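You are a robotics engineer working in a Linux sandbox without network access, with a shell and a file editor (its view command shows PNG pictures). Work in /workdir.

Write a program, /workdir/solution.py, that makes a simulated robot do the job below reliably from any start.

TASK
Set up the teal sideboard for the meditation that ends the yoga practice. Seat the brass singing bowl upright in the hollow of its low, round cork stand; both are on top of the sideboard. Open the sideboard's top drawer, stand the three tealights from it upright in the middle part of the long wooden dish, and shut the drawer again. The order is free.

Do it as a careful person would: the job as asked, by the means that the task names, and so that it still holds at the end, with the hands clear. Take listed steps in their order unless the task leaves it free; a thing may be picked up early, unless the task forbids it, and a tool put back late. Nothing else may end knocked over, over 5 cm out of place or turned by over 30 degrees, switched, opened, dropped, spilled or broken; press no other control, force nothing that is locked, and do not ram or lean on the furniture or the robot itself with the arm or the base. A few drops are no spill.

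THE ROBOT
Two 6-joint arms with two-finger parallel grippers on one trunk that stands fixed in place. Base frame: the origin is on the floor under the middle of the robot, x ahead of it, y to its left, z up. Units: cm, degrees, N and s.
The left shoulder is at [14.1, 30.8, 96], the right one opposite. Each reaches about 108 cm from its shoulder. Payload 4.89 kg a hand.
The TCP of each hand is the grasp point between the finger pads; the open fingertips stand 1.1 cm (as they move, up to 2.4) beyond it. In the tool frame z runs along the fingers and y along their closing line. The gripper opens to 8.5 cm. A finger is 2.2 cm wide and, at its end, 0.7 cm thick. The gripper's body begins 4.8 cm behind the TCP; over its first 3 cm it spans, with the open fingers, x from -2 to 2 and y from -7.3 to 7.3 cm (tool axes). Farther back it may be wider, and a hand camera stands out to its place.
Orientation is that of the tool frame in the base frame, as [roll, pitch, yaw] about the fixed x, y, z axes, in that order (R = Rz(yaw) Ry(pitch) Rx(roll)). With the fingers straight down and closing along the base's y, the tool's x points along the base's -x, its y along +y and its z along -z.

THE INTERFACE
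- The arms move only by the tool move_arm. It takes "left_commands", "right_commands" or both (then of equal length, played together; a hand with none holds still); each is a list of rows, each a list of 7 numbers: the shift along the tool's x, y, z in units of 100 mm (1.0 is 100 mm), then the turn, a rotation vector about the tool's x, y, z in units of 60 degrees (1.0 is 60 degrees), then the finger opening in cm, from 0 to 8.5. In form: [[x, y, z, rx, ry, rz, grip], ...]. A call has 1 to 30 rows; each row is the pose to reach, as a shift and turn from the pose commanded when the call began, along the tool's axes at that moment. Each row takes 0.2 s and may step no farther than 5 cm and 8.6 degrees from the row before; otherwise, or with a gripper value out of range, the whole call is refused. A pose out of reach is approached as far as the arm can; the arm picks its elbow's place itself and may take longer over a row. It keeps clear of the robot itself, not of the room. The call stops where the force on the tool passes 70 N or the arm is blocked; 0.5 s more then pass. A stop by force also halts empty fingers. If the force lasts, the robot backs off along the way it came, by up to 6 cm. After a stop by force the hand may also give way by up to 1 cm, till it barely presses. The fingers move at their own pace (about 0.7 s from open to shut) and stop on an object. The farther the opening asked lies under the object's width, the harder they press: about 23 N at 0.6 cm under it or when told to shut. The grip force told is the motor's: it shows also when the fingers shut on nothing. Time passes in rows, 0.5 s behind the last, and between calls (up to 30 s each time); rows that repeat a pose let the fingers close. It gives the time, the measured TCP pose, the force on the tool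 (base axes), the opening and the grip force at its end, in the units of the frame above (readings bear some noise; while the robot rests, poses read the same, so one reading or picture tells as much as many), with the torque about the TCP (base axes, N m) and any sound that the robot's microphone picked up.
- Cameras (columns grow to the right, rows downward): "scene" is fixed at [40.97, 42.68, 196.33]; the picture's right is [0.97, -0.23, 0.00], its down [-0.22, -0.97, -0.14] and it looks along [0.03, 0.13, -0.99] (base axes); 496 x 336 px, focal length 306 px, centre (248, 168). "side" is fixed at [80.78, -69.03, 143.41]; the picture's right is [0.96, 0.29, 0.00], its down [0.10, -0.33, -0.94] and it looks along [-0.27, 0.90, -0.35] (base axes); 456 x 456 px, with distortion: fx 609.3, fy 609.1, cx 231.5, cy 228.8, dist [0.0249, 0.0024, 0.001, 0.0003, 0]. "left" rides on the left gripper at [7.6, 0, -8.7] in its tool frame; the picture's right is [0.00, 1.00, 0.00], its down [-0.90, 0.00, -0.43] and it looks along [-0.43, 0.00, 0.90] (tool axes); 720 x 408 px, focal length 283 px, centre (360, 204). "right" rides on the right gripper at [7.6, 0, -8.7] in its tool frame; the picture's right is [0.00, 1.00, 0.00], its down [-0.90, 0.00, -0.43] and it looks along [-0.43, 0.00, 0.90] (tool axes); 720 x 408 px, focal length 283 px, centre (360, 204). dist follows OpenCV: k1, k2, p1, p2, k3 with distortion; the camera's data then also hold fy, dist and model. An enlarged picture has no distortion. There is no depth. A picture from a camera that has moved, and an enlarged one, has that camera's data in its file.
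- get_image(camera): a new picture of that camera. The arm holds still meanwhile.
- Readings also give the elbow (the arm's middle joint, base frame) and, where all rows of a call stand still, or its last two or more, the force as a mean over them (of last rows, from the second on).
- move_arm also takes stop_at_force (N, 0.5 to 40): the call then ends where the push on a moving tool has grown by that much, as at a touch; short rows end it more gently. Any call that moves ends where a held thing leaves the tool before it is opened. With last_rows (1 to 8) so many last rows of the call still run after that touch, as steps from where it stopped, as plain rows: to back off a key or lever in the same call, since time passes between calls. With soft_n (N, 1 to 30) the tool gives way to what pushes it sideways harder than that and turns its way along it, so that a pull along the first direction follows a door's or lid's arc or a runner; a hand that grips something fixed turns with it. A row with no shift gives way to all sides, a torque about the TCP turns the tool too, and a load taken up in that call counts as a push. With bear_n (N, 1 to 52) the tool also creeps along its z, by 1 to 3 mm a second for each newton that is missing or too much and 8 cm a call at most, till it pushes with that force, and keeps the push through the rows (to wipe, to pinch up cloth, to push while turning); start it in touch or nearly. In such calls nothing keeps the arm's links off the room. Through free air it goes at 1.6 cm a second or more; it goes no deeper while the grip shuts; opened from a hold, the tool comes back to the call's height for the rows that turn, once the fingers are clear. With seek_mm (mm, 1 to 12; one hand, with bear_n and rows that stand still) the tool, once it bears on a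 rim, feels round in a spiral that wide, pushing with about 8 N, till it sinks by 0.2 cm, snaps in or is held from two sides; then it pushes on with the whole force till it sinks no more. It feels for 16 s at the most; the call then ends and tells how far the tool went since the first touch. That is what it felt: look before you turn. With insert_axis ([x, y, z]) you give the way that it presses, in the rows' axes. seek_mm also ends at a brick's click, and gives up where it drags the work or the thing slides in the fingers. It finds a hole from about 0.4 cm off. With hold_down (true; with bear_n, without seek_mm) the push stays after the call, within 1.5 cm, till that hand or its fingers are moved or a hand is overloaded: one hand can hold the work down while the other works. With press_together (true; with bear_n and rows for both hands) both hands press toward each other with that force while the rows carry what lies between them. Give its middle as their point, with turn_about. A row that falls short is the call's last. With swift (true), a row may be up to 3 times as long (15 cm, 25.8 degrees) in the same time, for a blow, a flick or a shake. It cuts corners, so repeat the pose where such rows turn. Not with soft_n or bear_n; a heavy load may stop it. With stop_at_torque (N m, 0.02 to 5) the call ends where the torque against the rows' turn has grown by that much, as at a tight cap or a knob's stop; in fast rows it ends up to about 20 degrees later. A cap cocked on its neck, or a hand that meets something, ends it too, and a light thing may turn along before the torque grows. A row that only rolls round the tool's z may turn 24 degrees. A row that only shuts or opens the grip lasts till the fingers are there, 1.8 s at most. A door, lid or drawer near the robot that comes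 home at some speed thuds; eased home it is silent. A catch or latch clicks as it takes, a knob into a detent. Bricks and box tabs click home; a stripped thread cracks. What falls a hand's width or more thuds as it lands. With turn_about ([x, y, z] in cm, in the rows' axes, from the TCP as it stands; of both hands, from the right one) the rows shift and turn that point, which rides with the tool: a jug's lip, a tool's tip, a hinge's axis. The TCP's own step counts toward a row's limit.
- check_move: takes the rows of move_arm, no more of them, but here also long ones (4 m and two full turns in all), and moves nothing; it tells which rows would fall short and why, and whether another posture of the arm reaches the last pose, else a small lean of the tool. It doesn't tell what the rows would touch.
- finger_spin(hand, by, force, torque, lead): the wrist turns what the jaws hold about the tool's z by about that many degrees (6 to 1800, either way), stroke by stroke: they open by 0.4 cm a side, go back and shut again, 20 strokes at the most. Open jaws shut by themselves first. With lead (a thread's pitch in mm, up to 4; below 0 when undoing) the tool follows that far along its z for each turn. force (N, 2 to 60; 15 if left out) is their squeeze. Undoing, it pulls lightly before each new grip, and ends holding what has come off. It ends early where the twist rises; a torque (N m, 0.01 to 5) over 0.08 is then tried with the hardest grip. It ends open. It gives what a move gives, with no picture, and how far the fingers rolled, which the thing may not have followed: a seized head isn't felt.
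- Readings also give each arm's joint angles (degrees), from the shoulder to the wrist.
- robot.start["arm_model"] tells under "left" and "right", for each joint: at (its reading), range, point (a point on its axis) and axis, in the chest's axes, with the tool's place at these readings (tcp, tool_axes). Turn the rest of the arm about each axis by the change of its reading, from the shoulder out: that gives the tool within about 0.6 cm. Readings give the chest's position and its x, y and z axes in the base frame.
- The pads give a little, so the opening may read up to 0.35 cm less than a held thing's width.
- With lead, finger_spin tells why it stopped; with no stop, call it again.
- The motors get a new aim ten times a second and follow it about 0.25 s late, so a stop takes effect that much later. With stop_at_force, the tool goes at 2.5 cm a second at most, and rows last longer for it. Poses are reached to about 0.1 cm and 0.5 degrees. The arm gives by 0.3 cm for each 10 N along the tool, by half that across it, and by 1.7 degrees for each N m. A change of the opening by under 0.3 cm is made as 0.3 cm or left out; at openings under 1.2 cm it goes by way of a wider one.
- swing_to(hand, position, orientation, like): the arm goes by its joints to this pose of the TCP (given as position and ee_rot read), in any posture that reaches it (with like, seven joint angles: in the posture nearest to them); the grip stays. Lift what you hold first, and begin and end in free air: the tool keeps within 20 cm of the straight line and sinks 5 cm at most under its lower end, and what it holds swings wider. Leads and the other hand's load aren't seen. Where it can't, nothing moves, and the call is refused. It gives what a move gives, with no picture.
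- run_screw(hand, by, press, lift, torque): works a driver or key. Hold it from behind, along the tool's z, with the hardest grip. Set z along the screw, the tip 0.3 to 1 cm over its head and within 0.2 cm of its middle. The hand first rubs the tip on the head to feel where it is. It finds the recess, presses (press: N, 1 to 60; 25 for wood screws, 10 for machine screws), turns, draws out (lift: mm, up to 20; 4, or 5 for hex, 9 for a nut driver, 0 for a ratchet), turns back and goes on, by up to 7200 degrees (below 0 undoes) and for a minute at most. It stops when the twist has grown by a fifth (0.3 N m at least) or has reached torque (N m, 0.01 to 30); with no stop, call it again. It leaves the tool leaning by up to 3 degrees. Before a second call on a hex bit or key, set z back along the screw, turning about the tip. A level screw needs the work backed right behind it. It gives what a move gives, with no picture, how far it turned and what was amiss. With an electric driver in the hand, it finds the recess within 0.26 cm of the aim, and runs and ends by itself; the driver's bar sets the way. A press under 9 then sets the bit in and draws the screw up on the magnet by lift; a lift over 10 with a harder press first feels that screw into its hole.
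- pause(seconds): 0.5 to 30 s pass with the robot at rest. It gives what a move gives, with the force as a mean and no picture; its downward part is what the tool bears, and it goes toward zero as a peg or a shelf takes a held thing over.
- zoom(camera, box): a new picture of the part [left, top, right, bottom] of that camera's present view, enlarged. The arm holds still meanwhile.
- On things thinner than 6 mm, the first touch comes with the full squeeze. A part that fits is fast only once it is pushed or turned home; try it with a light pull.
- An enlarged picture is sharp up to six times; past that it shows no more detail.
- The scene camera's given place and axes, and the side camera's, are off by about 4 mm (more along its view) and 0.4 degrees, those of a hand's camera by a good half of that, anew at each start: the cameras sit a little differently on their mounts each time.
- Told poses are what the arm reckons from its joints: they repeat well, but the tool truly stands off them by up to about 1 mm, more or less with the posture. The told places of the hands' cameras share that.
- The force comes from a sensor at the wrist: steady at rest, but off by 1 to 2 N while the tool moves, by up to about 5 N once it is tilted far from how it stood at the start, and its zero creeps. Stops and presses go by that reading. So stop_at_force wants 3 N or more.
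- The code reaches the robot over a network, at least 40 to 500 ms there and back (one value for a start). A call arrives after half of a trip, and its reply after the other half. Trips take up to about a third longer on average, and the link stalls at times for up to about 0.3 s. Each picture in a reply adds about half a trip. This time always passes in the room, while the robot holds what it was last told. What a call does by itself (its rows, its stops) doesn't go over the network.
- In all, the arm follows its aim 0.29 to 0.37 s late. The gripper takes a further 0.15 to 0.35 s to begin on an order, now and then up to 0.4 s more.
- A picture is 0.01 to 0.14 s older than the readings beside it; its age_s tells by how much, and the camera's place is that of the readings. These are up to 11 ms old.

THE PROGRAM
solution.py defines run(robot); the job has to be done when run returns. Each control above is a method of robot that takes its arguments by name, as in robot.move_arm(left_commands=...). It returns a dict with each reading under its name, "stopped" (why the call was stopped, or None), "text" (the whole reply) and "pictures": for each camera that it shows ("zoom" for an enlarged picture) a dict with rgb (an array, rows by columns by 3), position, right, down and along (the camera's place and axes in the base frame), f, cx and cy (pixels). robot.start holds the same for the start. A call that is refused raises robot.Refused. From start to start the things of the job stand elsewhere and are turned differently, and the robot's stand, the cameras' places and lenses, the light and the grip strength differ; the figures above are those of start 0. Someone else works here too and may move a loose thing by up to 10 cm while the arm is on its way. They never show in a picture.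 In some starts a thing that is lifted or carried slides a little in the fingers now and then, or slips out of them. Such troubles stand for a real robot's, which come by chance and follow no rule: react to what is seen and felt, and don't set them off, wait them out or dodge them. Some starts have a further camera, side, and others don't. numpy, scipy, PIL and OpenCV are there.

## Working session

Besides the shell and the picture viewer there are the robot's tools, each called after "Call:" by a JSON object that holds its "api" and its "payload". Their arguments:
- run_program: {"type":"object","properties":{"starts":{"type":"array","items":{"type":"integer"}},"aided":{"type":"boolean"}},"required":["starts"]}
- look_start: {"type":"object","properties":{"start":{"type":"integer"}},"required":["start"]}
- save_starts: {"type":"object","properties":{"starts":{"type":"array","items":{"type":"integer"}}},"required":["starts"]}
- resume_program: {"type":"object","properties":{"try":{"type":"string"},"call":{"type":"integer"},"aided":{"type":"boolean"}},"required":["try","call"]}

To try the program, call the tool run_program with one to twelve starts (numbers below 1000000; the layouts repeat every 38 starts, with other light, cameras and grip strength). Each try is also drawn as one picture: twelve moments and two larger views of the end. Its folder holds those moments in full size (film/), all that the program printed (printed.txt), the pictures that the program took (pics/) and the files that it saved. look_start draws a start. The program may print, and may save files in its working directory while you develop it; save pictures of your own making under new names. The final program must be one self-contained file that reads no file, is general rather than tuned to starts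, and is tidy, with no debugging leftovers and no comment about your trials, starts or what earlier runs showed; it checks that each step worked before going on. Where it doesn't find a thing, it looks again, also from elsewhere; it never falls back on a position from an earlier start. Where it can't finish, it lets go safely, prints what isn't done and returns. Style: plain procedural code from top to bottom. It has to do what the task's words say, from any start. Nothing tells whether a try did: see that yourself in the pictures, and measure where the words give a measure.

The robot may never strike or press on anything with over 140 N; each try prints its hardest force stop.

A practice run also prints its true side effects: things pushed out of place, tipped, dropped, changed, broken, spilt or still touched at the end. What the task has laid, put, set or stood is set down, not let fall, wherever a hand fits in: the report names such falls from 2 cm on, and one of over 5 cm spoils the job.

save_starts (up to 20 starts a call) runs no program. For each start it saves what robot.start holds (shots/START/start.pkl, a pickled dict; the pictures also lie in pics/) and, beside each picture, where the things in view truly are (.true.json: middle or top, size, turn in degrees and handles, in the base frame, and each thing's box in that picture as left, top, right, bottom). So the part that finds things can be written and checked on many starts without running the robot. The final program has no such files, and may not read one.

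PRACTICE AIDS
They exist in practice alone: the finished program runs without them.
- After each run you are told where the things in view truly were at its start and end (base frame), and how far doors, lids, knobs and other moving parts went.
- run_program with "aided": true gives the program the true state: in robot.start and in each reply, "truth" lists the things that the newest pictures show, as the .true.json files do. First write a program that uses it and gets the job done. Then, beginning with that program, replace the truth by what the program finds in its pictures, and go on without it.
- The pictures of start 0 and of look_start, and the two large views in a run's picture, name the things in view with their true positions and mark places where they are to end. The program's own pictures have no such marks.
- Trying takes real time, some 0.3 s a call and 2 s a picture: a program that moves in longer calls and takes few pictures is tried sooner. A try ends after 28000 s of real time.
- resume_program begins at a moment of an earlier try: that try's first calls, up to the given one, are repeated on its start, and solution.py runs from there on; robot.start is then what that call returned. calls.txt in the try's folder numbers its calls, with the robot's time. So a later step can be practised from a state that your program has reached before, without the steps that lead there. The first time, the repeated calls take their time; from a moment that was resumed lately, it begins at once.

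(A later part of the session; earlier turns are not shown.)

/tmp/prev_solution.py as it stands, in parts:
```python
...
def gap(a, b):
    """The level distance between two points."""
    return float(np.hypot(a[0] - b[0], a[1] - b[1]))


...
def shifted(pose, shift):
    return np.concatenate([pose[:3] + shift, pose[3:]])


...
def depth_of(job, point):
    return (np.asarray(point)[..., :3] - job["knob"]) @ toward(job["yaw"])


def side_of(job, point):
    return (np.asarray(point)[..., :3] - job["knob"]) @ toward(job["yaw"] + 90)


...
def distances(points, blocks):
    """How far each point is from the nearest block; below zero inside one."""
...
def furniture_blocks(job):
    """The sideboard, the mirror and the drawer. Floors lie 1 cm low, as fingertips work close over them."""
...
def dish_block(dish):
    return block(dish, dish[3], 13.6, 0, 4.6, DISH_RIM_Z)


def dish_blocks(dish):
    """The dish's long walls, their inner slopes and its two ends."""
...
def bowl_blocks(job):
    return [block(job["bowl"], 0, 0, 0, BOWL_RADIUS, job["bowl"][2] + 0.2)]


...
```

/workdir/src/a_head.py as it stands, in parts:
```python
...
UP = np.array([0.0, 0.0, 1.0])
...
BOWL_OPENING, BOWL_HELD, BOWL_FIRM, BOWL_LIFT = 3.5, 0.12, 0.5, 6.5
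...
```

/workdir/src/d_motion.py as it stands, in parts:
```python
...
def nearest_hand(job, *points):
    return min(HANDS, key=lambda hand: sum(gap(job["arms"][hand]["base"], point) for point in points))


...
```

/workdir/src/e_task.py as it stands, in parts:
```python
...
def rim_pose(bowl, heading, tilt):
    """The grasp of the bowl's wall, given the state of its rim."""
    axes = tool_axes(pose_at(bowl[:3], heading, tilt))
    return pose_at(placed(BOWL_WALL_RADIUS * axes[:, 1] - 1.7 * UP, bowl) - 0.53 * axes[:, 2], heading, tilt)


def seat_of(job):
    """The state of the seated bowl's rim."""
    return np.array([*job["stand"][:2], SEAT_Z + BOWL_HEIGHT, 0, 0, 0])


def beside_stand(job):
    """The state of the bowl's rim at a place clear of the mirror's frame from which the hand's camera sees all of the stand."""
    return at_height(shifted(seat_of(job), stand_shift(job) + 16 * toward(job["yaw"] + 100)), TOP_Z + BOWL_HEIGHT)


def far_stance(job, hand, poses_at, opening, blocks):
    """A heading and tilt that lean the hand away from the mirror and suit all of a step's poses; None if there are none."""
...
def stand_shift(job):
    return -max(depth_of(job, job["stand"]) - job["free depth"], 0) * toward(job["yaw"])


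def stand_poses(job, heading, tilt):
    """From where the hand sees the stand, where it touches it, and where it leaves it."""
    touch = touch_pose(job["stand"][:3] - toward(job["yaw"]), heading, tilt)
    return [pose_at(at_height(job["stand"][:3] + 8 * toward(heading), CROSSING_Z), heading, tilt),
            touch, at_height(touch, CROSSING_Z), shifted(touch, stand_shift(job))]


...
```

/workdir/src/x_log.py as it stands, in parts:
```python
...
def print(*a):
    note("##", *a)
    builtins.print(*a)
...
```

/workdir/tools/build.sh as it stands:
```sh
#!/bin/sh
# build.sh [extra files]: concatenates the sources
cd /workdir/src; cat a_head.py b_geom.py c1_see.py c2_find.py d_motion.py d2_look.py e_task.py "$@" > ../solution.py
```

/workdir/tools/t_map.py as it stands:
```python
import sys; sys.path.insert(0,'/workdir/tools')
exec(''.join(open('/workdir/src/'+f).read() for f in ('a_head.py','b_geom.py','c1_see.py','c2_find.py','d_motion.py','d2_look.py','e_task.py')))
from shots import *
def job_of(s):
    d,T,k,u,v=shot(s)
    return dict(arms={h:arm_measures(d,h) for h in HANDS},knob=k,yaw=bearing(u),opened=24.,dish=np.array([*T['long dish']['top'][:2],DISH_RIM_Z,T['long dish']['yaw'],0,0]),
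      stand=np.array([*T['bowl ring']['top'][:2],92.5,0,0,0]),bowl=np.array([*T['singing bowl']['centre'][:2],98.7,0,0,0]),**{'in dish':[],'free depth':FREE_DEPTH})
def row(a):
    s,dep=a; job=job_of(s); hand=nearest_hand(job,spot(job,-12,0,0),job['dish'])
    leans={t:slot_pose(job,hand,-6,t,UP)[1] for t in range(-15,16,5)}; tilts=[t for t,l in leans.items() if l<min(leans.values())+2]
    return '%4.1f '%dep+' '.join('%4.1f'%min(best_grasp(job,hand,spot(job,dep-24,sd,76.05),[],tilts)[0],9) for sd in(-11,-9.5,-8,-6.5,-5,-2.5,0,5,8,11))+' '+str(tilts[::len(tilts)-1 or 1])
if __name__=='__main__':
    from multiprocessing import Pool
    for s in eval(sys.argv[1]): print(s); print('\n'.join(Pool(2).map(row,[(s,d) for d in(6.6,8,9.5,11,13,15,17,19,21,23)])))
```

Call:
{"api": "run_program", "payload": {"starts": [4,16,17,18,27,34,35,8], "aided": true}}

```text
start 4: the program ran to its end; ended at 227 s after 94 calls; force stops 0; side effects: none; picture: runs/049_start4/film.png
truly, at the start (base frame, cm): singing bowl middle [91.4, 31.0, 94.7], turned 98.0 degrees; bowl ring top [93.2, 11.4, 91.3], turned 155.0 degrees; top drawer of the sideboard middle [78.1, -10.0, 78.3], slid to 0.0 (shut 0.0, open 24.0); long dish top [78.2, 0.5, 91.3], turned -90.0 degrees; lace runner middle [69.8, -12.3, 90.5], its own corners [[65.4, 41.9, 90.6], [64.9, -66.0, 90.6], [73.4, -66.5, 90.6], [73.8, 41.5, 90.6]], 100% lying open; round white shell middle [77.0, -34.8, 99.9], turned -165.0 degrees; candle glass middle [81.2, -24.2, 98.0], turned -90.0 degrees; pale blue candle middle [81.2, -24.2, 96.6], turned -90.0 degrees; small wooden plinth middle [77.5, -34.2, 93.6], turned -100.0 degrees; long wooden dish middle [78.2, 0.5, 93.0], turned -90.0 degrees
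truly, at the end (base frame, cm): singing bowl middle [91.9, 11.3, 95.6], turned 108.0 degrees; bowl ring top [91.9, 11.3, 91.3], turned 155.0 degrees; top drawer of the sideboard middle [78.1, -10.0, 78.3], slid to 0.0 (shut 0.0, open 24.0); long dish top [78.2, 0.5, 91.3], turned -90.0 degrees; white conch shell middle [77.7, -55.3, 96.8], turned -145.0 degrees; ink flower tile middle [81.6, 49.5, 98.7], turned -122.0 degrees
truly, parts that move: top drawer of the sideboard slides from 0 (shut) to 240 (open) mm: 0 at the start, 0 to 0 on the way, 0 at the end; second drawer of the sideboard slides from 0 (shut) to 240 (open) mm: 0 at the start, 0 to 0 on the way, 0 at the end; middle drawer of the sideboard slides from 0 (shut) to 240 (open) mm: 0 at the start, 0 to 0 on the way, 0 at the end
Setback: the bowl is not where it was.

start 16: the program ran to its end; ended at 269 s after 111 calls; force stops 0; side effects: none; picture: runs/049_start16/film.png
truly, at the start (base frame, cm): singing bowl middle [86.6, 31.4, 94.7], turned 82.0 degrees; bowl ring top [90.8, 14.2, 91.3], turned -10.0 degrees; top drawer of the sideboard middle [73.1, -10.0, 78.3], slid to 0.0 (shut 0.0, open 24.0); long dish top [73.2, 0.5, 91.3], turned -90.0 degrees; ink flower tile middle [76.6, 49.5, 98.7], turned -122.0 degrees; cork lid middle [87.5, 51.0, 126.6], turned -90.0 degrees; blue speckled glass ball middle [87.5, 51.0, 133.9], turned -90.0 degrees; lace runner middle [64.8, -12.3, 90.5], its own corners [[60.4, 41.9, 90.6], [59.9, -66.0, 90.6], [68.4, -66.5, 90.6], [68.8, 41.5, 90.6]], 100% lying open; round white shell middle [72.0, -34.8, 99.9], turned -165.0 degrees; tall glass jar middle [87.5, 51.0, 107.7], turned -90.0 degrees; candle glass middle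 [76.2, -24.2, 98.0], turned -90.0 degrees; pale blue candle middle [76.2, -24.2, 96.6], turned -90.0 degrees
truly, at the end (base frame, cm): singing bowl middle [87.2, 14.0, 95.6], turned 95.0 degrees; bowl ring top [87.2, 14.0, 91.3], turned -10.0 degrees; top drawer of the sideboard middle [73.1, -10.0, 78.3], slid to 0.0 (shut 0.0, open 24.0); long dish top [73.2, 0.5, 91.3], turned -90.0 degrees; white conch shell middle [72.7, -55.3, 96.8], turned -145.0 degrees; ink flower tile middle [76.6, 49.5, 98.7], turned -122.0 degrees; cork lid middle [87.5, 51.0, 126.6], turned -90.0 degrees; blue speckled glass ball middle [87.5, 51.0, 133.9], turned -90.0 degrees; carved stopper middle [85.0, 80.0, 102.1], turned -90.0 degrees
truly, parts that move: top drawer of the sideboard slides from 0 (shut) to 240 (open) mm: 0 at the start, 0 to 0 on the way, 0 at the end; second drawer of the sideboard slides from 0 (shut) to 240 (open) mm: 0 at the start, 0 to 0 on the way, 0 at the end; middle drawer of the sideboard slides from 0 (shut) to 240 (open) mm: 0 at the start, 0 to 0 on the way, 0 at the end
Setback: the stand is too close to the mirror's frame.

start 17: the program ran to its end; ended at 238 s after 100 calls; force stops 0; side effects: none; picture: runs/049_start17/film.png
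truly, at the start (base frame, cm): singing bowl middle [87.7, 30.8, 94.7], turned -90.0 degrees; bowl ring top [99.4, 15.4, 91.3], turned -88.0 degrees; top drawer of the sideboard middle [83.1, -10.0, 78.3], slid to 0.0 (shut 0.0, open 24.0); long dish top [83.2, 0.5, 91.3], turned -90.0 degrees
truly, at the end (base frame, cm): singing bowl middle [96.8, 15.3, 95.6], turned -75.0 degrees; bowl ring top [96.7, 15.3, 91.3], turned -88.0 degrees; top drawer of the sideboard middle [83.1, -10.0, 78.3], slid to 0.0 (shut 0.0, open 24.0); long dish top [83.2, 0.5, 91.3], turned -90.0 degrees
truly, parts that move: top drawer of the sideboard slides from 0 (shut) to 240 (open) mm: 0 at the start, 0 to 0 on the way, 0 at the end; second drawer of the sideboard slides from 0 (shut) to 240 (open) mm: 0 at the start, 0 to 0 on the way, 0 at the end; middle drawer of the sideboard slides from 0 (shut) to 240 (open) mm: 0 at the start, 0 to 0 on the way, 0 at the end
Setback: the stand is too close to the mirror's frame.

start 18: the program ran to its end; ended at 256 s after 106 calls; force stops 0; side effects: none; picture: runs/049_start18/film.png
truly, at the start (base frame, cm): singing bowl middle [92.4, 24.9, 94.7], turned -174.0 degrees; bowl ring top [98.3, 7.4, 91.3], turned -176.0 degrees; top drawer of the sideboard middle [83.1, -15.0, 78.3], slid to 0.0 (shut 0.0, open 24.0); long dish top [85.0, -7.6, 91.4], turned -1.0 degrees
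truly, at the end (base frame, cm): singing bowl middle [96.9, 7.2, 95.7], turned -159.0 degrees; bowl ring top [96.9, 7.3, 91.3], turned -176.0 degrees; top drawer of the sideboard middle [83.1, -15.0, 78.3], slid to 0.0 (shut 0.0, open 24.0); long dish top [85.0, -7.6, 91.4], turned -1.0 degrees
truly, parts that move: top drawer of the sideboard slides from 0 (shut) to 240 (open) mm: 0 at the start, 0 to 0 on the way, 0 at the end; second drawer of the sideboard slides from 0 (shut) to 240 (open) mm: 0 at the start, 0 to 0 on the way, 0 at the end; middle drawer of the sideboard slides from 0 (shut) to 240 (open) mm: 0 at the start, 0 to 0 on the way, 0 at the end
Setback: the stand is too close to the mirror's frame.

start 27: the program ran to its end; ended at 307 s after 116 calls; force stops 0; side effects: none; picture: runs/049_start27/film.png
truly, at the start (base frame, cm): singing bowl middle [94.0, 24.1, 94.7], turned -15.0 degrees; bowl ring top [95.2, 7.3, 91.3], turned -178.0 degrees; top drawer of the sideboard middle [78.1, -15.0, 78.3], slid to 0.0 (shut 0.0, open 24.0); long dish top [78.2, -4.5, 91.3], turned -90.0 degrees; round white shell middle [77.0, -39.8, 99.9], turned -165.0 degrees; lace runner middle [69.8, -17.3, 90.5], its own corners [[65.4, 37.0, 90.6], [64.9, -71.0, 90.6], [73.4, -71.5, 90.6], [73.8, 36.5, 90.6]], 100% lying open; candle glass middle [81.2, -29.2, 98.0], turned -90.0 degrees; pale blue candle middle [81.2, -29.2, 96.6], turned -90.0 degrees; small wooden plinth middle [77.5, -39.2, 93.6], turned -100.0 degrees
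truly, at the end (base frame, cm): singing bowl middle [92.2, 7.3, 95.7], turned -4.0 degrees; bowl ring top [92.2, 7.3, 91.3], turned -178.0 degrees; top drawer of the sideboard middle [78.1, -15.0, 78.3], slid to 0.0 (shut 0.0, open 24.0); long dish top [78.2, -4.5, 91.3], turned -90.0 degrees; white conch shell middle [77.7, -60.3, 96.8], turned -145.0 degrees
truly, parts that move: top drawer of the sideboard slides from 0 (shut) to 240 (open) mm: 0 at the start, 0 to 0 on the way, 0 at the end; second drawer of the sideboard slides from 0 (shut) to 240 (open) mm: 0 at the start, 0 to 0 on the way, 0 at the end; middle drawer of the sideboard slides from 0 (shut) to 240 (open) mm: 0 at the start, 0 to 0 on the way, 0 at the end
Setback: the stand is too close to the mirror's frame.

start 34: the program ran to its end; ended at 222 s after 94 calls; force stops 0; side effects: none; picture: runs/049_start34/film.png
truly, at the start (base frame, cm): singing bowl middle [93.2, 22.5, 94.7], turned -176.0 degrees; bowl ring top [100.5, 3.2, 91.3], turned 24.0 degrees; top drawer of the sideboard middle [83.1, -20.0, 78.3], slid to 0.0 (shut 0.0, open 24.0); long dish top [83.2, -9.5, 91.3], turned -90.0 degrees; lace runner middle [74.8, -22.3, 90.5], its own corners [[70.4, 31.9, 90.6], [69.9, -76.0, 90.6], [78.4, -76.5, 90.6], [78.8, 31.5, 90.6]], 100% lying open; ink flower tile middle [86.6, 39.5, 98.7], turned -122.0 degrees
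truly, at the end (base frame, cm): singing bowl middle [96.9, 3.0, 95.6], turned -169.0 degrees; bowl ring top [96.9, 3.0, 91.3], turned 25.0 degrees; top drawer of the sideboard middle [83.1, -20.0, 78.3], slid to 0.0 (shut 0.0, open 24.0); long dish top [83.2, -9.5, 91.3], turned -90.0 degrees
truly, parts that move: top drawer of the sideboard slides from 0 (shut) to 240 (open) mm: 0 at the start, 0 to 0 on the way, 0 at the end; second drawer of the sideboard slides from 0 (shut) to 240 (open) mm: 0 at the start, 0 to 0 on the way, 0 at the end; middle drawer of the sideboard slides from 0 (shut) to 240 (open) mm: 0 at the start, 0 to 0 on the way, 0 at the end
Setback: the bowl is not where it was.
Setback: the stand is too close to the mirror's frame.

start 35: the program ran to its end; ended at 144 s after 60 calls; force stops 0; side effects: none; picture: runs/049_start35/film.png
truly, at the start (base frame, cm): singing bowl middle [84.0, 31.0, 94.7], turned -90.0 degrees; bowl ring top [91.4, 15.4, 91.3], turned 90.0 degrees; top drawer of the sideboard middle [78.1, -10.0, 78.3], slid to 0.0 (shut 0.0, open 24.0); long dish top [81.0, -1.3, 91.3], turned -11.0 degrees; lace runner middle [69.8, -12.3, 90.5], its own corners [[65.4, 42.0, 90.6], [64.9, -66.0, 90.6], [73.4, -66.5, 90.6], [73.8, 41.5, 90.6]], 100% lying open; round white shell middle [77.0, -34.8, 99.9], turned -165.0 degrees; ink flower tile middle [81.6, 49.5, 98.7], turned -122.0 degrees
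truly, at the end (base frame, cm): singing bowl middle [91.3, 15.2, 95.6], turned -84.0 degrees; bowl ring top [91.3, 15.3, 91.3], turned 90.0 degrees; top drawer of the sideboard middle [78.1, -10.0, 78.3], slid to 0.0 (shut 0.0, open 24.0); long dish top [81.0, -1.3, 91.3], turned -11.0 degrees; white conch shell middle [77.7, -55.3, 96.8], turned -145.0 degrees; ink flower tile middle [81.6, 49.5, 98.7], turned -122.0 degrees
truly, parts that move: top drawer of the sideboard slides from 0 (shut) to 240 (open) mm: 0 at the start, 0 to 0 on the way, 0 at the end; second drawer of the sideboard slides from 0 (shut) to 240 (open) mm: 0 at the start, 0 to 0 on the way, 0 at the end; middle drawer of the sideboard slides from 0 (shut) to 240 (open) mm: 0 at the start, 0 to 0 on the way, 0 at the end
Setback: the bowl is not where it was.

start 8: the program ran to its end; ended at 258 s after 102 calls; force stops 0; side effects: none; picture: runs/049_start8/film.png
truly, at the start (base frame, cm): singing bowl middle [80.8, 25.8, 94.7], turned -175.0 degrees; bowl ring top [89.5, 7.2, 91.3], turned -39.0 degrees; top drawer of the sideboard middle [73.1, -15.0, 78.3], slid to 0.0 (shut 0.0, open 24.0); long dish top [73.2, -4.5, 91.3], turned -90.0 degrees; lace runner middle [64.8, -17.3, 90.5], its own corners [[60.4, 37.0, 90.6], [59.9, -71.0, 90.6], [68.4, -71.5, 90.6], [68.8, 36.5, 90.6]], 100% lying open; round white shell middle [72.0, -39.8, 99.9], turned -165.0 degrees; candle glass middle [76.2, -29.2, 98.0], turned -90.0 degrees; pale blue candle middle [76.2, -29.2, 96.6], turned -90.0 degrees; long wooden dish middle [73.2, -4.5, 93.0], turned -90.0 degrees
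truly, at the end (base frame, cm): singing bowl middle [86.9, 7.0, 95.7], turned -162.0 degrees; bowl ring top [86.9, 7.0, 91.3], turned -39.0 degrees; top drawer of the sideboard middle [73.1, -15.0, 78.3], slid to 0.0 (shut 0.0, open 24.0); long dish top [73.2, -4.5, 91.3], turned -90.0 degrees; white conch shell middle [72.7, -60.3, 96.8], turned -145.0 degrees; carved stopper middle [85.0, 75.0, 102.1], turned -90.0 degrees; ink flower tile middle [76.6, 44.5, 98.7], turned -122.0 degrees; cork lid middle [87.5, 46.0, 126.6], turned -90.0 degrees; round white shell middle [72.0, -39.8, 99.9], turned -165.0 degrees
truly, parts that move: top drawer of the sideboard slides from 0 (shut) to 240 (open) mm: 0 at the start, 0 to 0 on the way, 0 at the end; second drawer of the sideboard slides from 0 (shut) to 240 (open) mm: 0 at the start, 0 to 0 on the way, 0 at the end; middle drawer of the sideboard slides from 0 (shut) to 240 (open) mm: 0 at the start, 0 to 0 on the way, 0 at the end
Setback: the stand is too close to the mirror's frame.
```

```bash
cd /workdir; cp keep/solution_v3.py solution.py; for d in runs/049_*; do echo "== $d"; grep -h "##\|F stand\|stopped in" $d/trace.txt | cut -c1-175; done
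```

```text
== runs/049_start16
   F stand [91.07, 14.38, 92.5, 0.0, 0.0, 0.0] ERR [0.27, 0.18]
## CROWD [24.94, 34.9, 31.87, 24.37]
30 t 75.8 l 15 [79.77, 19.05, 97.57, 145.0, -30.0, 0.1] uv (20.57, 29.04) F [0.1, -0.2, -5.2] w 0.82 {'stop_at_force': 3.5} stopped in row 6 (left hand): the force on the tool
   F stand [90.67, 14.05, 92.5, 0.0, 0.0, 0.0] ERR [-0.13, -0.15]
## Setback: the stand is too close to the mirror's frame.
56 t 137.9 l 15 [79.64, 24.35, 97.82, 144.5, -30.0, -0.5] uv (20.44, 34.34) F [1.0, -0.2, -4.7] w 0.79 {'stop_at_force': 3.5} stopped in row 5 (left hand): the force on the to
   F stand [90.74, 14.02, 92.5, 0.0, 0.0, 0.0] ERR [-0.06, -0.18]
71 t 177.1 l 12 [89.23, 14.04, 95.11, -174.7, -35.1, 0.2] uv (30.03, 24.03) F [2.3, -0.1, 0.2] w 0.0 {'stop_at_force': 3.5} stopped in row 11 (left hand): the force on the too
   F stand [87.19, 14.08, 92.5, 0.0, 0.0, 0.0] ERR [-0.11, -0.12]
   F stand [87.18, 14.04, 92.5, 0.0, 0.0, 0.0] ERR [-0.12, -0.16]
97 t 240.7 l 20 [83.42, 7.79, 98.39, 143.8, -29.3, -2.7] uv (24.22, 17.78) F [0.2, 0.3, -5.1] w 0.73 {'stop_at_force': 3.5} stopped in row 19 (left hand): the force on the too
== runs/049_start17
   F stand [99.17, 15.42, 92.5, 0.0, 0.0, 0.0] ERR [-0.23, 0.02]
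## CROWD [18.07, 37.61, 30.18, 25.41]
26 t 68.3 l 14 [82.71, 21.82, 97.82, 145.1, -29.9, -0.3] uv (13.71, 31.81) F [0.3, -1.4, -4.7] w 0.77 {'stop_at_force': 3.5} stopped in row 4 (left hand): the force on the too
   F stand [99.62, 15.33, 92.5, 0.0, 0.0, 0.0] ERR [0.22, -0.07]
## Setback: the stand is too close to the mirror's frame.
51 t 128.4 l 15 [89.04, 25.72, 97.79, 140.1, -30.2, -0.3] uv (20.04, 35.71) F [0.4, -1.6, -5.2] w 0.93 {'stop_at_force': 3.5} stopped in row 5 (left hand): the force on the to
   F stand [99.56, 15.4, 92.5, 0.0, 0.0, 0.0] ERR [0.16, -0.0]
65 t 164.8 l 13 [98.39, 15.5, 95.13, 145.1, -30.3, 0.2] uv (29.39, 25.49) F [0.8, -1.5, 1.3] w 0.0 {'stop_at_force': 3.5} stopped in row 12 (left hand): the force on the tool 
   F stand [96.87, 15.39, 92.5, 0.0, 0.0, 0.0] ERR [0.17, -0.01]
   F stand [96.91, 15.31, 92.5, 0.0, 0.0, 0.0] ERR [0.21, -0.09]
87 t 210.7 l 20 [92.87, 9.05, 98.38, 144.4, -29.8, -1.2] uv (23.87, 19.04) F [-0.2, -2.0, -4.0] w 0.8 {'stop_at_force': 3.5} stopped in row 18 (left hand): the force on the to
== runs/049_start18
   F stand [98.66, 7.32, 92.5, 0.0, 0.0, 0.0] ERR [0.36, -0.08]
## CROWD [25.06, 33.28, 29.4, 22.37]
26 t 67.7 l 15 [89.86, 12.37, 97.91, 145.3, -30.0, -0.6] uv (20.6, 27.42) F [-0.3, 0.2, -4.6] w 0.76 {'stop_at_force': 3.5} stopped in row 4 (left hand): the force on the tool
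   F stand [98.36, 7.45, 92.5, 0.0, 0.0, 0.0] ERR [0.06, 0.05]
## Setback: the stand is too close to the mirror's frame.
51 t 125.0 l 15 [89.73, 17.32, 97.93, 144.5, -29.9, -0.5] uv (20.47, 32.37) F [0.7, -0.2, -2.8] w 0.72 {'stop_at_force': 3.5} stopped in row 4 (left hand): the force on the to
   F stand [98.27, 7.49, 92.5, 0.0, 0.0, 0.0] ERR [-0.03, 0.09]
65 t 161.4 l 12 [96.84, 7.45, 95.19, -174.9, -35.0, 0.4] uv (27.58, 22.5) F [0.2, -0.3, 1.2] w 0.0 {'stop_at_force': 3.5} stopped in row 11 (left hand): the force on the tool 
   F stand [97.05, 7.45, 92.5, 0.0, 0.0, 0.0] ERR [0.05, 0.05]
   F stand [97.05, 7.42, 92.5, 0.0, 0.0, 0.0] ERR [0.05, 0.02]
92 t 223.0 l 20 [93.07, 1.07, 98.71, 144.8, -29.8, -0.4] uv (23.81, 16.12) F [-0.1, -0.8, -4.7] w 0.76 {'stop_at_force': 3.5} stopped in row 18 (left hand): the force on the t
== runs/049_start27
   F stand [95.07, 7.3, 92.5, 0.0, 0.0, 0.0] ERR [-0.13, -0.0]
## CROWD [25.03, 32.93, 31.03, 22.28]
28 t 79.1 l 15 [84.78, 12.13, 97.78, 144.8, -29.8, -0.5] uv (20.74, 27.11) F [0.1, 1.4, -4.6] w 0.72 {'stop_at_force': 3.5} stopped in row 5 (left hand): the force on the tool
   F stand [95.17, 7.39, 92.5, 0.0, 0.0, 0.0] ERR [-0.03, 0.09]
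## Setback: the stand is too close to the mirror's frame.
54 t 148.2 l 15 [89.38, 15.72, 97.2, -175.0, -29.9, -0.2] uv (25.34, 30.7) F [-0.2, 1.1, -5.1] w 0.8 {'stop_at_force': 3.5} stopped in row 9 (left hand): the force on the tool
   F stand [95.19, 7.44, 92.5, 0.0, 0.0, 0.0] ERR [-0.01, 0.14]
68 t 189.6 l 13 [93.92, 7.37, 95.03, 179.5, -29.8, 0.0] uv (29.88, 22.35) F [-0.6, 1.1, 1.4] w 0.0 {'stop_at_force': 3.5} stopped in row 12 (left hand): the force on the tool 
   F stand [92.11, 7.44, 92.5, 0.0, 0.0, 0.0] ERR [0.01, 0.14]
80 t 227.8 l 12 [90.95, 7.6, 95.05, 139.9, -29.9, 0.1] uv (26.91, 22.58) F [0.2, 0.4, 0.8] w 0.0 {'stop_at_force': 3.5} stopped in row 11 (left hand): the force on the tool ch
   F stand [91.86, 7.43, 92.5, 0.0, 0.0, 0.0] ERR [0.06, 0.13]
   F stand [91.86, 7.39, 92.5, 0.0, 0.0, 0.0] ERR [0.06, 0.09]
102 t 275.4 l 21 [88.06, 1.16, 98.56, 145.0, -29.9, -0.4] uv (24.02, 16.14) F [-0.4, 0.7, -5.6] w 0.52 {'stop_at_force': 3.5} stopped in row 13 (left hand): the force on the t
== runs/049_start34
   F stand [100.63, 3.22, 92.5, 0.0, 0.0, 0.0] ERR [0.13, 0.02]
## CROWD [22.15, 34.16, 31.46, 23.28]
## Setback: the bowl is not where it was.
   F stand [100.48, 3.12, 92.5, 0.0, 0.0, 0.0] ERR [-0.02, -0.08]
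## Setback: the stand is too close to the mirror's frame.
40 t 94.1 l 15 [88.35, 14.51, 97.65, 129.4, -29.9, -0.8] uv (19.18, 34.57) F [-0.2, 1.8, -4.9] w 0.72 {'stop_at_force': 3.5} stopped in row 6 (left hand): the force on the too
   F stand [100.58, 3.12, 92.5, 0.0, 0.0, 0.0] ERR [0.08, -0.08]
54 t 129.7 l 12 [98.84, 3.1, 95.08, -179.9, -40.3, -0.1] uv (29.67, 23.16) F [-0.5, 1.6, -0.4] w 0.0 {'stop_at_force': 3.5} stopped in row 11 (left hand): the force on the too
   F stand [97.01, 3.08, 92.5, 0.0, 0.0, 0.0] ERR [0.01, -0.12]
   F stand [97.0, 3.01, 92.5, 0.0, 0.0, 0.0] ERR [0.0, -0.19]
81 t 192.2 l 20 [92.88, -3.1, 98.65, 144.3, -29.9, -0.7] uv (23.71, 16.96) F [-1.4, 1.7, -4.7] w 0.81 {'stop_at_force': 3.5} stopped in row 18 (left hand): the force on the to
== runs/049_start35
   F stand [90.91, 15.45, 92.5, 0.0, 0.0, 0.0] ERR [-0.49, 0.05]
## CROWD [20.23, 35.21, 27.18, 25.44]
## Setback: the bowl is not where it was.
   F stand [91.3, 15.39, 92.5, 0.0, 0.0, 0.0] ERR [-0.1, -0.01]
   F stand [91.39, 15.39, 92.5, 0.0, 0.0, 0.0] ERR [-0.01, -0.01]
47 t 116.3 l 20 [87.59, 9.05, 98.22, 144.1, -29.3, -2.0] uv (23.86, 19.05) F [-1.0, -0.2, -5.0] w 0.75 {'stop_at_force': 3.5} stopped in row 20 (left hand): the force on the t
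== runs/049_start4
   F stand [93.33, 11.09, 92.5, 0.0, 0.0, 0.0] ERR [0.13, -0.31]
## CROWD [25.86, 33.43, 29.22, 21.21]
28 t 74.3 l 15 [85.62, 17.55, 97.73, 144.7, -29.8, -0.3] uv (21.51, 27.67) F [-0.3, 0.9, -5.3] w 0.79 {'stop_at_force': 3.5} stopped in row 5 (left hand): the force on the too
## Setback: the bowl is not where it was.
   F stand [93.36, 11.37, 92.5, 0.0, 0.0, 0.0] ERR [0.16, -0.03]
56 t 144.9 l 12 [92.16, 11.56, 95.15, 145.3, -30.0, -0.2] uv (28.05, 21.68) F [0.3, 0.4, 0.5] w 0.0 {'stop_at_force': 3.5} stopped in row 11 (left hand): the force on the tool
   F stand [91.93, 11.34, 92.5, 0.0, 0.0, 0.0] ERR [0.13, -0.06]
   F stand [91.96, 11.31, 92.5, 0.0, 0.0, 0.0] ERR [0.16, -0.09]
80 t 196.9 l 20 [87.95, 5.11, 98.33, 144.9, -30.0, -0.2] uv (23.84, 15.23) F [-0.7, 1.2, -5.5] w 0.89 {'stop_at_force': 3.5} stopped in row 19 (left hand): the force on the to
== runs/049_start8
   F stand [89.46, 7.18, 92.5, 0.0, 0.0, 0.0] ERR [-0.04, -0.02]
## CROWD [25.28, 32.66, 30.32, 22.25]
26 t 72.6 l 15 [80.06, 11.7, 97.35, 144.7, -30.0, -0.8] uv (20.92, 26.77) F [-0.7, 0.6, -5.1] w 0.83 {'stop_at_force': 3.5} stopped in row 8 (left hand): the force on the tool
   F stand [89.57, 7.22, 92.5, 0.0, 0.0, 0.0] ERR [0.07, 0.02]
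## Setback: the stand is too close to the mirror's frame.
52 t 139.5 l 15 [83.78, 15.62, 97.38, 180.0, -29.9, -0.3] uv (24.64, 30.69) F [-0.1, 0.9, -5.3] w 0.83 {'stop_at_force': 3.5} stopped in row 8 (left hand): the force on the to
   F stand [89.61, 7.25, 92.5, 0.0, 0.0, 0.0] ERR [0.11, 0.05]
67 t 180.8 l 13 [88.55, 7.29, 95.15, 144.9, -25.3, 0.0] uv (29.41, 22.36) F [-0.3, -0.5, 1.0] w 0.0 {'stop_at_force': 3.5} stopped in row 12 (left hand): the force on the tool
   F stand [86.98, 7.25, 92.5, 0.0, 0.0, 0.0] ERR [0.08, 0.05]
   F stand [86.99, 7.23, 92.5, 0.0, 0.0, 0.0] ERR [0.09, 0.03]
89 t 228.8 l 20 [83.1, 0.9, 98.67, 144.5, -30.2, -0.6] uv (23.96, 15.97) F [-1.0, 0.7, -4.0] w 0.72 {'stop_at_force': 3.5} stopped in row 18 (left hand): the force on the tool
```

```bash
cd /workdir; cat > tools/t_aside.py <<'E'
import sys; sys.path.insert(0,'/workdir/tools')
from t_map import *
def one(s):
    base=job_of(s); base['opened']=0; rng=np.random.default_rng(s); res=[]
    for k in range(8):
        job=dict(base); hand=nearest_hand(job,job['bowl'],job['stand'])
        job['bowl']=shifted(beside_stand(job),[*(rng.normal(0,.4,2)*(k>0)),0])
        dd=float(distances(job['bowl'][:3]*[1,1,0],[dish_block(job['dish'])]))
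        B=furniture_blocks(job)+dish_blocks(job['dish'])
        a=far_stance(job,hand,lambda h,t:stand_poses(job,h,t),0.0,B+bowl_blocks(job))
        rims=[shifted(r,l*UP) for r in (job['bowl'],shifted(seat_of(job),stand_shift(job))) for l in (0,BOWL_LIFT+.5)]
        b=far_stance(job,hand,lambda h,t:[rim_pose(r,h,t) for r in rims],BOWL_OPENING,B)
        res.append((dd,a,b))
    j=dict(base); j['bowl']=beside_stand(j)
    return f"{s} stand {depth_of(j,j['stand']):.1f},{side_of(j,j['stand']):.1f} aside {depth_of(j,j['bowl']):.1f},{side_of(j,j['bowl']):.1f} dish {res[0][0]:.1f} stand ok {sum(r[1] is not None for r in res)} bowl ok {sum(r[2] is not None for r in res)} {[round(float(x)) for x in res[0][2] or []]} crowdable {gap(base['bowl'],base['stand']):.0f}"
if __name__=='__main__':
    from multiprocessing import Pool
    print('\n'.join(Pool(2).map(one,range(38))))
E
OMP_NUM_THREADS=1 python tools/t_aside.py
```

```text
0 stand 32.3,20.7 aside 24.9,36.5 dish 11.8 stand ok 8 bowl ok 8 [190, -30] crowdable 24
1 stand 29.6,23.2 aside 24.9,39.0 dish 13.8 stand ok 8 bowl ok 8 [145, -30] crowdable 20
2 stand 32.1,22.1 aside 24.9,37.9 dish 13.0 stand ok 8 bowl ok 8 [145, -30] crowdable 22
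3 stand 29.9,19.4 aside 24.9,35.2 dish 10.9 stand ok 8 bowl ok 8 [145, -30] crowdable 21
4 stand 29.0,21.4 aside 24.9,37.2 dish 12.4 stand ok 8 bowl ok 8 [145, -30] crowdable 20
5 stand 28.9,22.0 aside 24.9,37.8 dish 12.9 stand ok 8 bowl ok 8 [145, -30] crowdable 19
6 stand 30.0,16.0 aside 24.9,31.8 dish 8.7 stand ok 8 bowl ok 8 [185, -30] crowdable 24
7 stand 28.3,22.9 aside 24.9,38.7 dish 13.6 stand ok 8 bowl ok 8 [145, -30] crowdable 20
8 stand 30.3,22.2 aside 24.9,38.0 dish 13.0 stand ok 8 bowl ok 8 [145, -30] crowdable 21
9 stand 31.7,14.4 aside 24.9,30.2 dish 7.9 stand ok 8 bowl ok 8 [180, -30] crowdable 28
10 stand 28.9,22.0 aside 24.9,37.8 dish 12.9 stand ok 8 bowl ok 8 [145, -30] crowdable 20
11 stand 27.8,12.6 aside 24.9,28.4 dish 7.1 stand ok 8 bowl ok 8 [180, -30] crowdable 29
12 stand 27.3,18.0 aside 24.5,33.8 dish 9.7 stand ok 8 bowl ok 2 [] crowdable 20
13 stand 30.6,21.1 aside 24.9,36.9 dish 13.6 stand ok 8 bowl ok 8 [140, -30] crowdable 20
14 stand 31.3,23.2 aside 24.9,39.0 dish 13.8 stand ok 8 bowl ok 8 [145, -30] crowdable 19
15 stand 28.9,22.5 aside 24.9,38.3 dish 13.3 stand ok 8 bowl ok 8 [145, -30] crowdable 21
16 stand 31.6,24.2 aside 24.9,40.0 dish 14.7 stand ok 8 bowl ok 8 [145, -30] crowdable 18
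17 stand 30.2,25.4 aside 24.9,41.2 dish 15.7 stand ok 8 bowl ok 8 [145, -30] crowdable 19
18 stand 29.1,22.4 aside 24.9,38.2 dish 26.3 stand ok 8 bowl ok 8 [145, -30] crowdable 18
19 stand 32.2,15.8 aside 24.9,31.6 dish 8.6 stand ok 8 bowl ok 8 [185, -30] crowdable 24
20 stand 29.4,13.9 aside 24.9,29.7 dish 7.7 stand ok 8 bowl ok 8 [180, -40] crowdable 29
21 stand 31.1,19.0 aside 24.9,34.8 dish 9.6 stand ok 8 bowl ok 8 [145, -30] crowdable 24
22 stand 29.4,19.5 aside 24.9,35.3 dish 11.0 stand ok 8 bowl ok 8 [145, -30] crowdable 22
23 stand 28.9,20.7 aside 24.9,36.5 dish 11.9 stand ok 8 bowl ok 8 [145, -30] crowdable 22
24 stand 28.1,12.8 aside 24.9,28.6 dish 7.2 stand ok 8 bowl ok 8 [185, -30] crowdable 25
25 stand 27.3,18.0 aside 24.5,33.8 dish 9.7 stand ok 8 bowl ok 8 [185, -30] crowdable 22
26 stand 28.7,19.5 aside 24.9,35.3 dish 11.0 stand ok 8 bowl ok 8 [140, -30] crowdable 21
27 stand 31.0,22.3 aside 24.9,38.1 dish 13.1 stand ok 8 bowl ok 8 [145, -30] crowdable 17
28 stand 30.4,20.9 aside 24.9,36.7 dish 11.2 stand ok 8 bowl ok 8 [145, -30] crowdable 23
29 stand 30.0,21.7 aside 24.9,37.5 dish 12.7 stand ok 8 bowl ok 8 [145, -30] crowdable 22
30 stand 30.4,21.6 aside 24.9,37.4 dish 12.6 stand ok 8 bowl ok 8 [145, -30] crowdable 22
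31 stand 30.2,23.0 aside 24.9,38.7 dish 13.7 stand ok 8 bowl ok 8 [190, -30] crowdable 21
32 stand 32.1,22.7 aside 24.9,38.5 dish 13.4 stand ok 8 bowl ok 8 [145, -30] crowdable 22
33 stand 27.3,18.0 aside 24.5,33.8 dish 11.9 stand ok 8 bowl ok 8 [145, -30] crowdable 22
34 stand 31.3,23.2 aside 24.9,39.0 dish 13.8 stand ok 8 bowl ok 8 [145, -30] crowdable 21
35 stand 27.2,25.4 aside 24.4,41.2 dish 28.7 stand ok 8 bowl ok 8 [145, -30] crowdable 17
36 stand 30.5,21.8 aside 24.9,37.6 dish 12.7 stand ok 8 bowl ok 8 [140, -30] crowdable 22
37 stand 29.8,17.2 aside 24.9,33.0 dish 9.5 stand ok 8 bowl ok 8 [185, -30] crowdable 19
```

```bash
cd /workdir; tools/build.sh; cp solution.py keep/solution_v4.py; rm -rf keep/src_v4; cp -r src keep/src_v4; wc -l solution.py; grep -n -i -E "truth|note\(|open\(|pickle|debug|start [0-9]|trial|CROOKED|CROWD\b" solution.py; diff keep/solution_v3.py solution.py | grep -c '^[<>]'; python -c "
import runpy; m=runpy.run_path('solution.py'); print(callable(m['run']))"
```

```text
1374 solution.py
25
True
```

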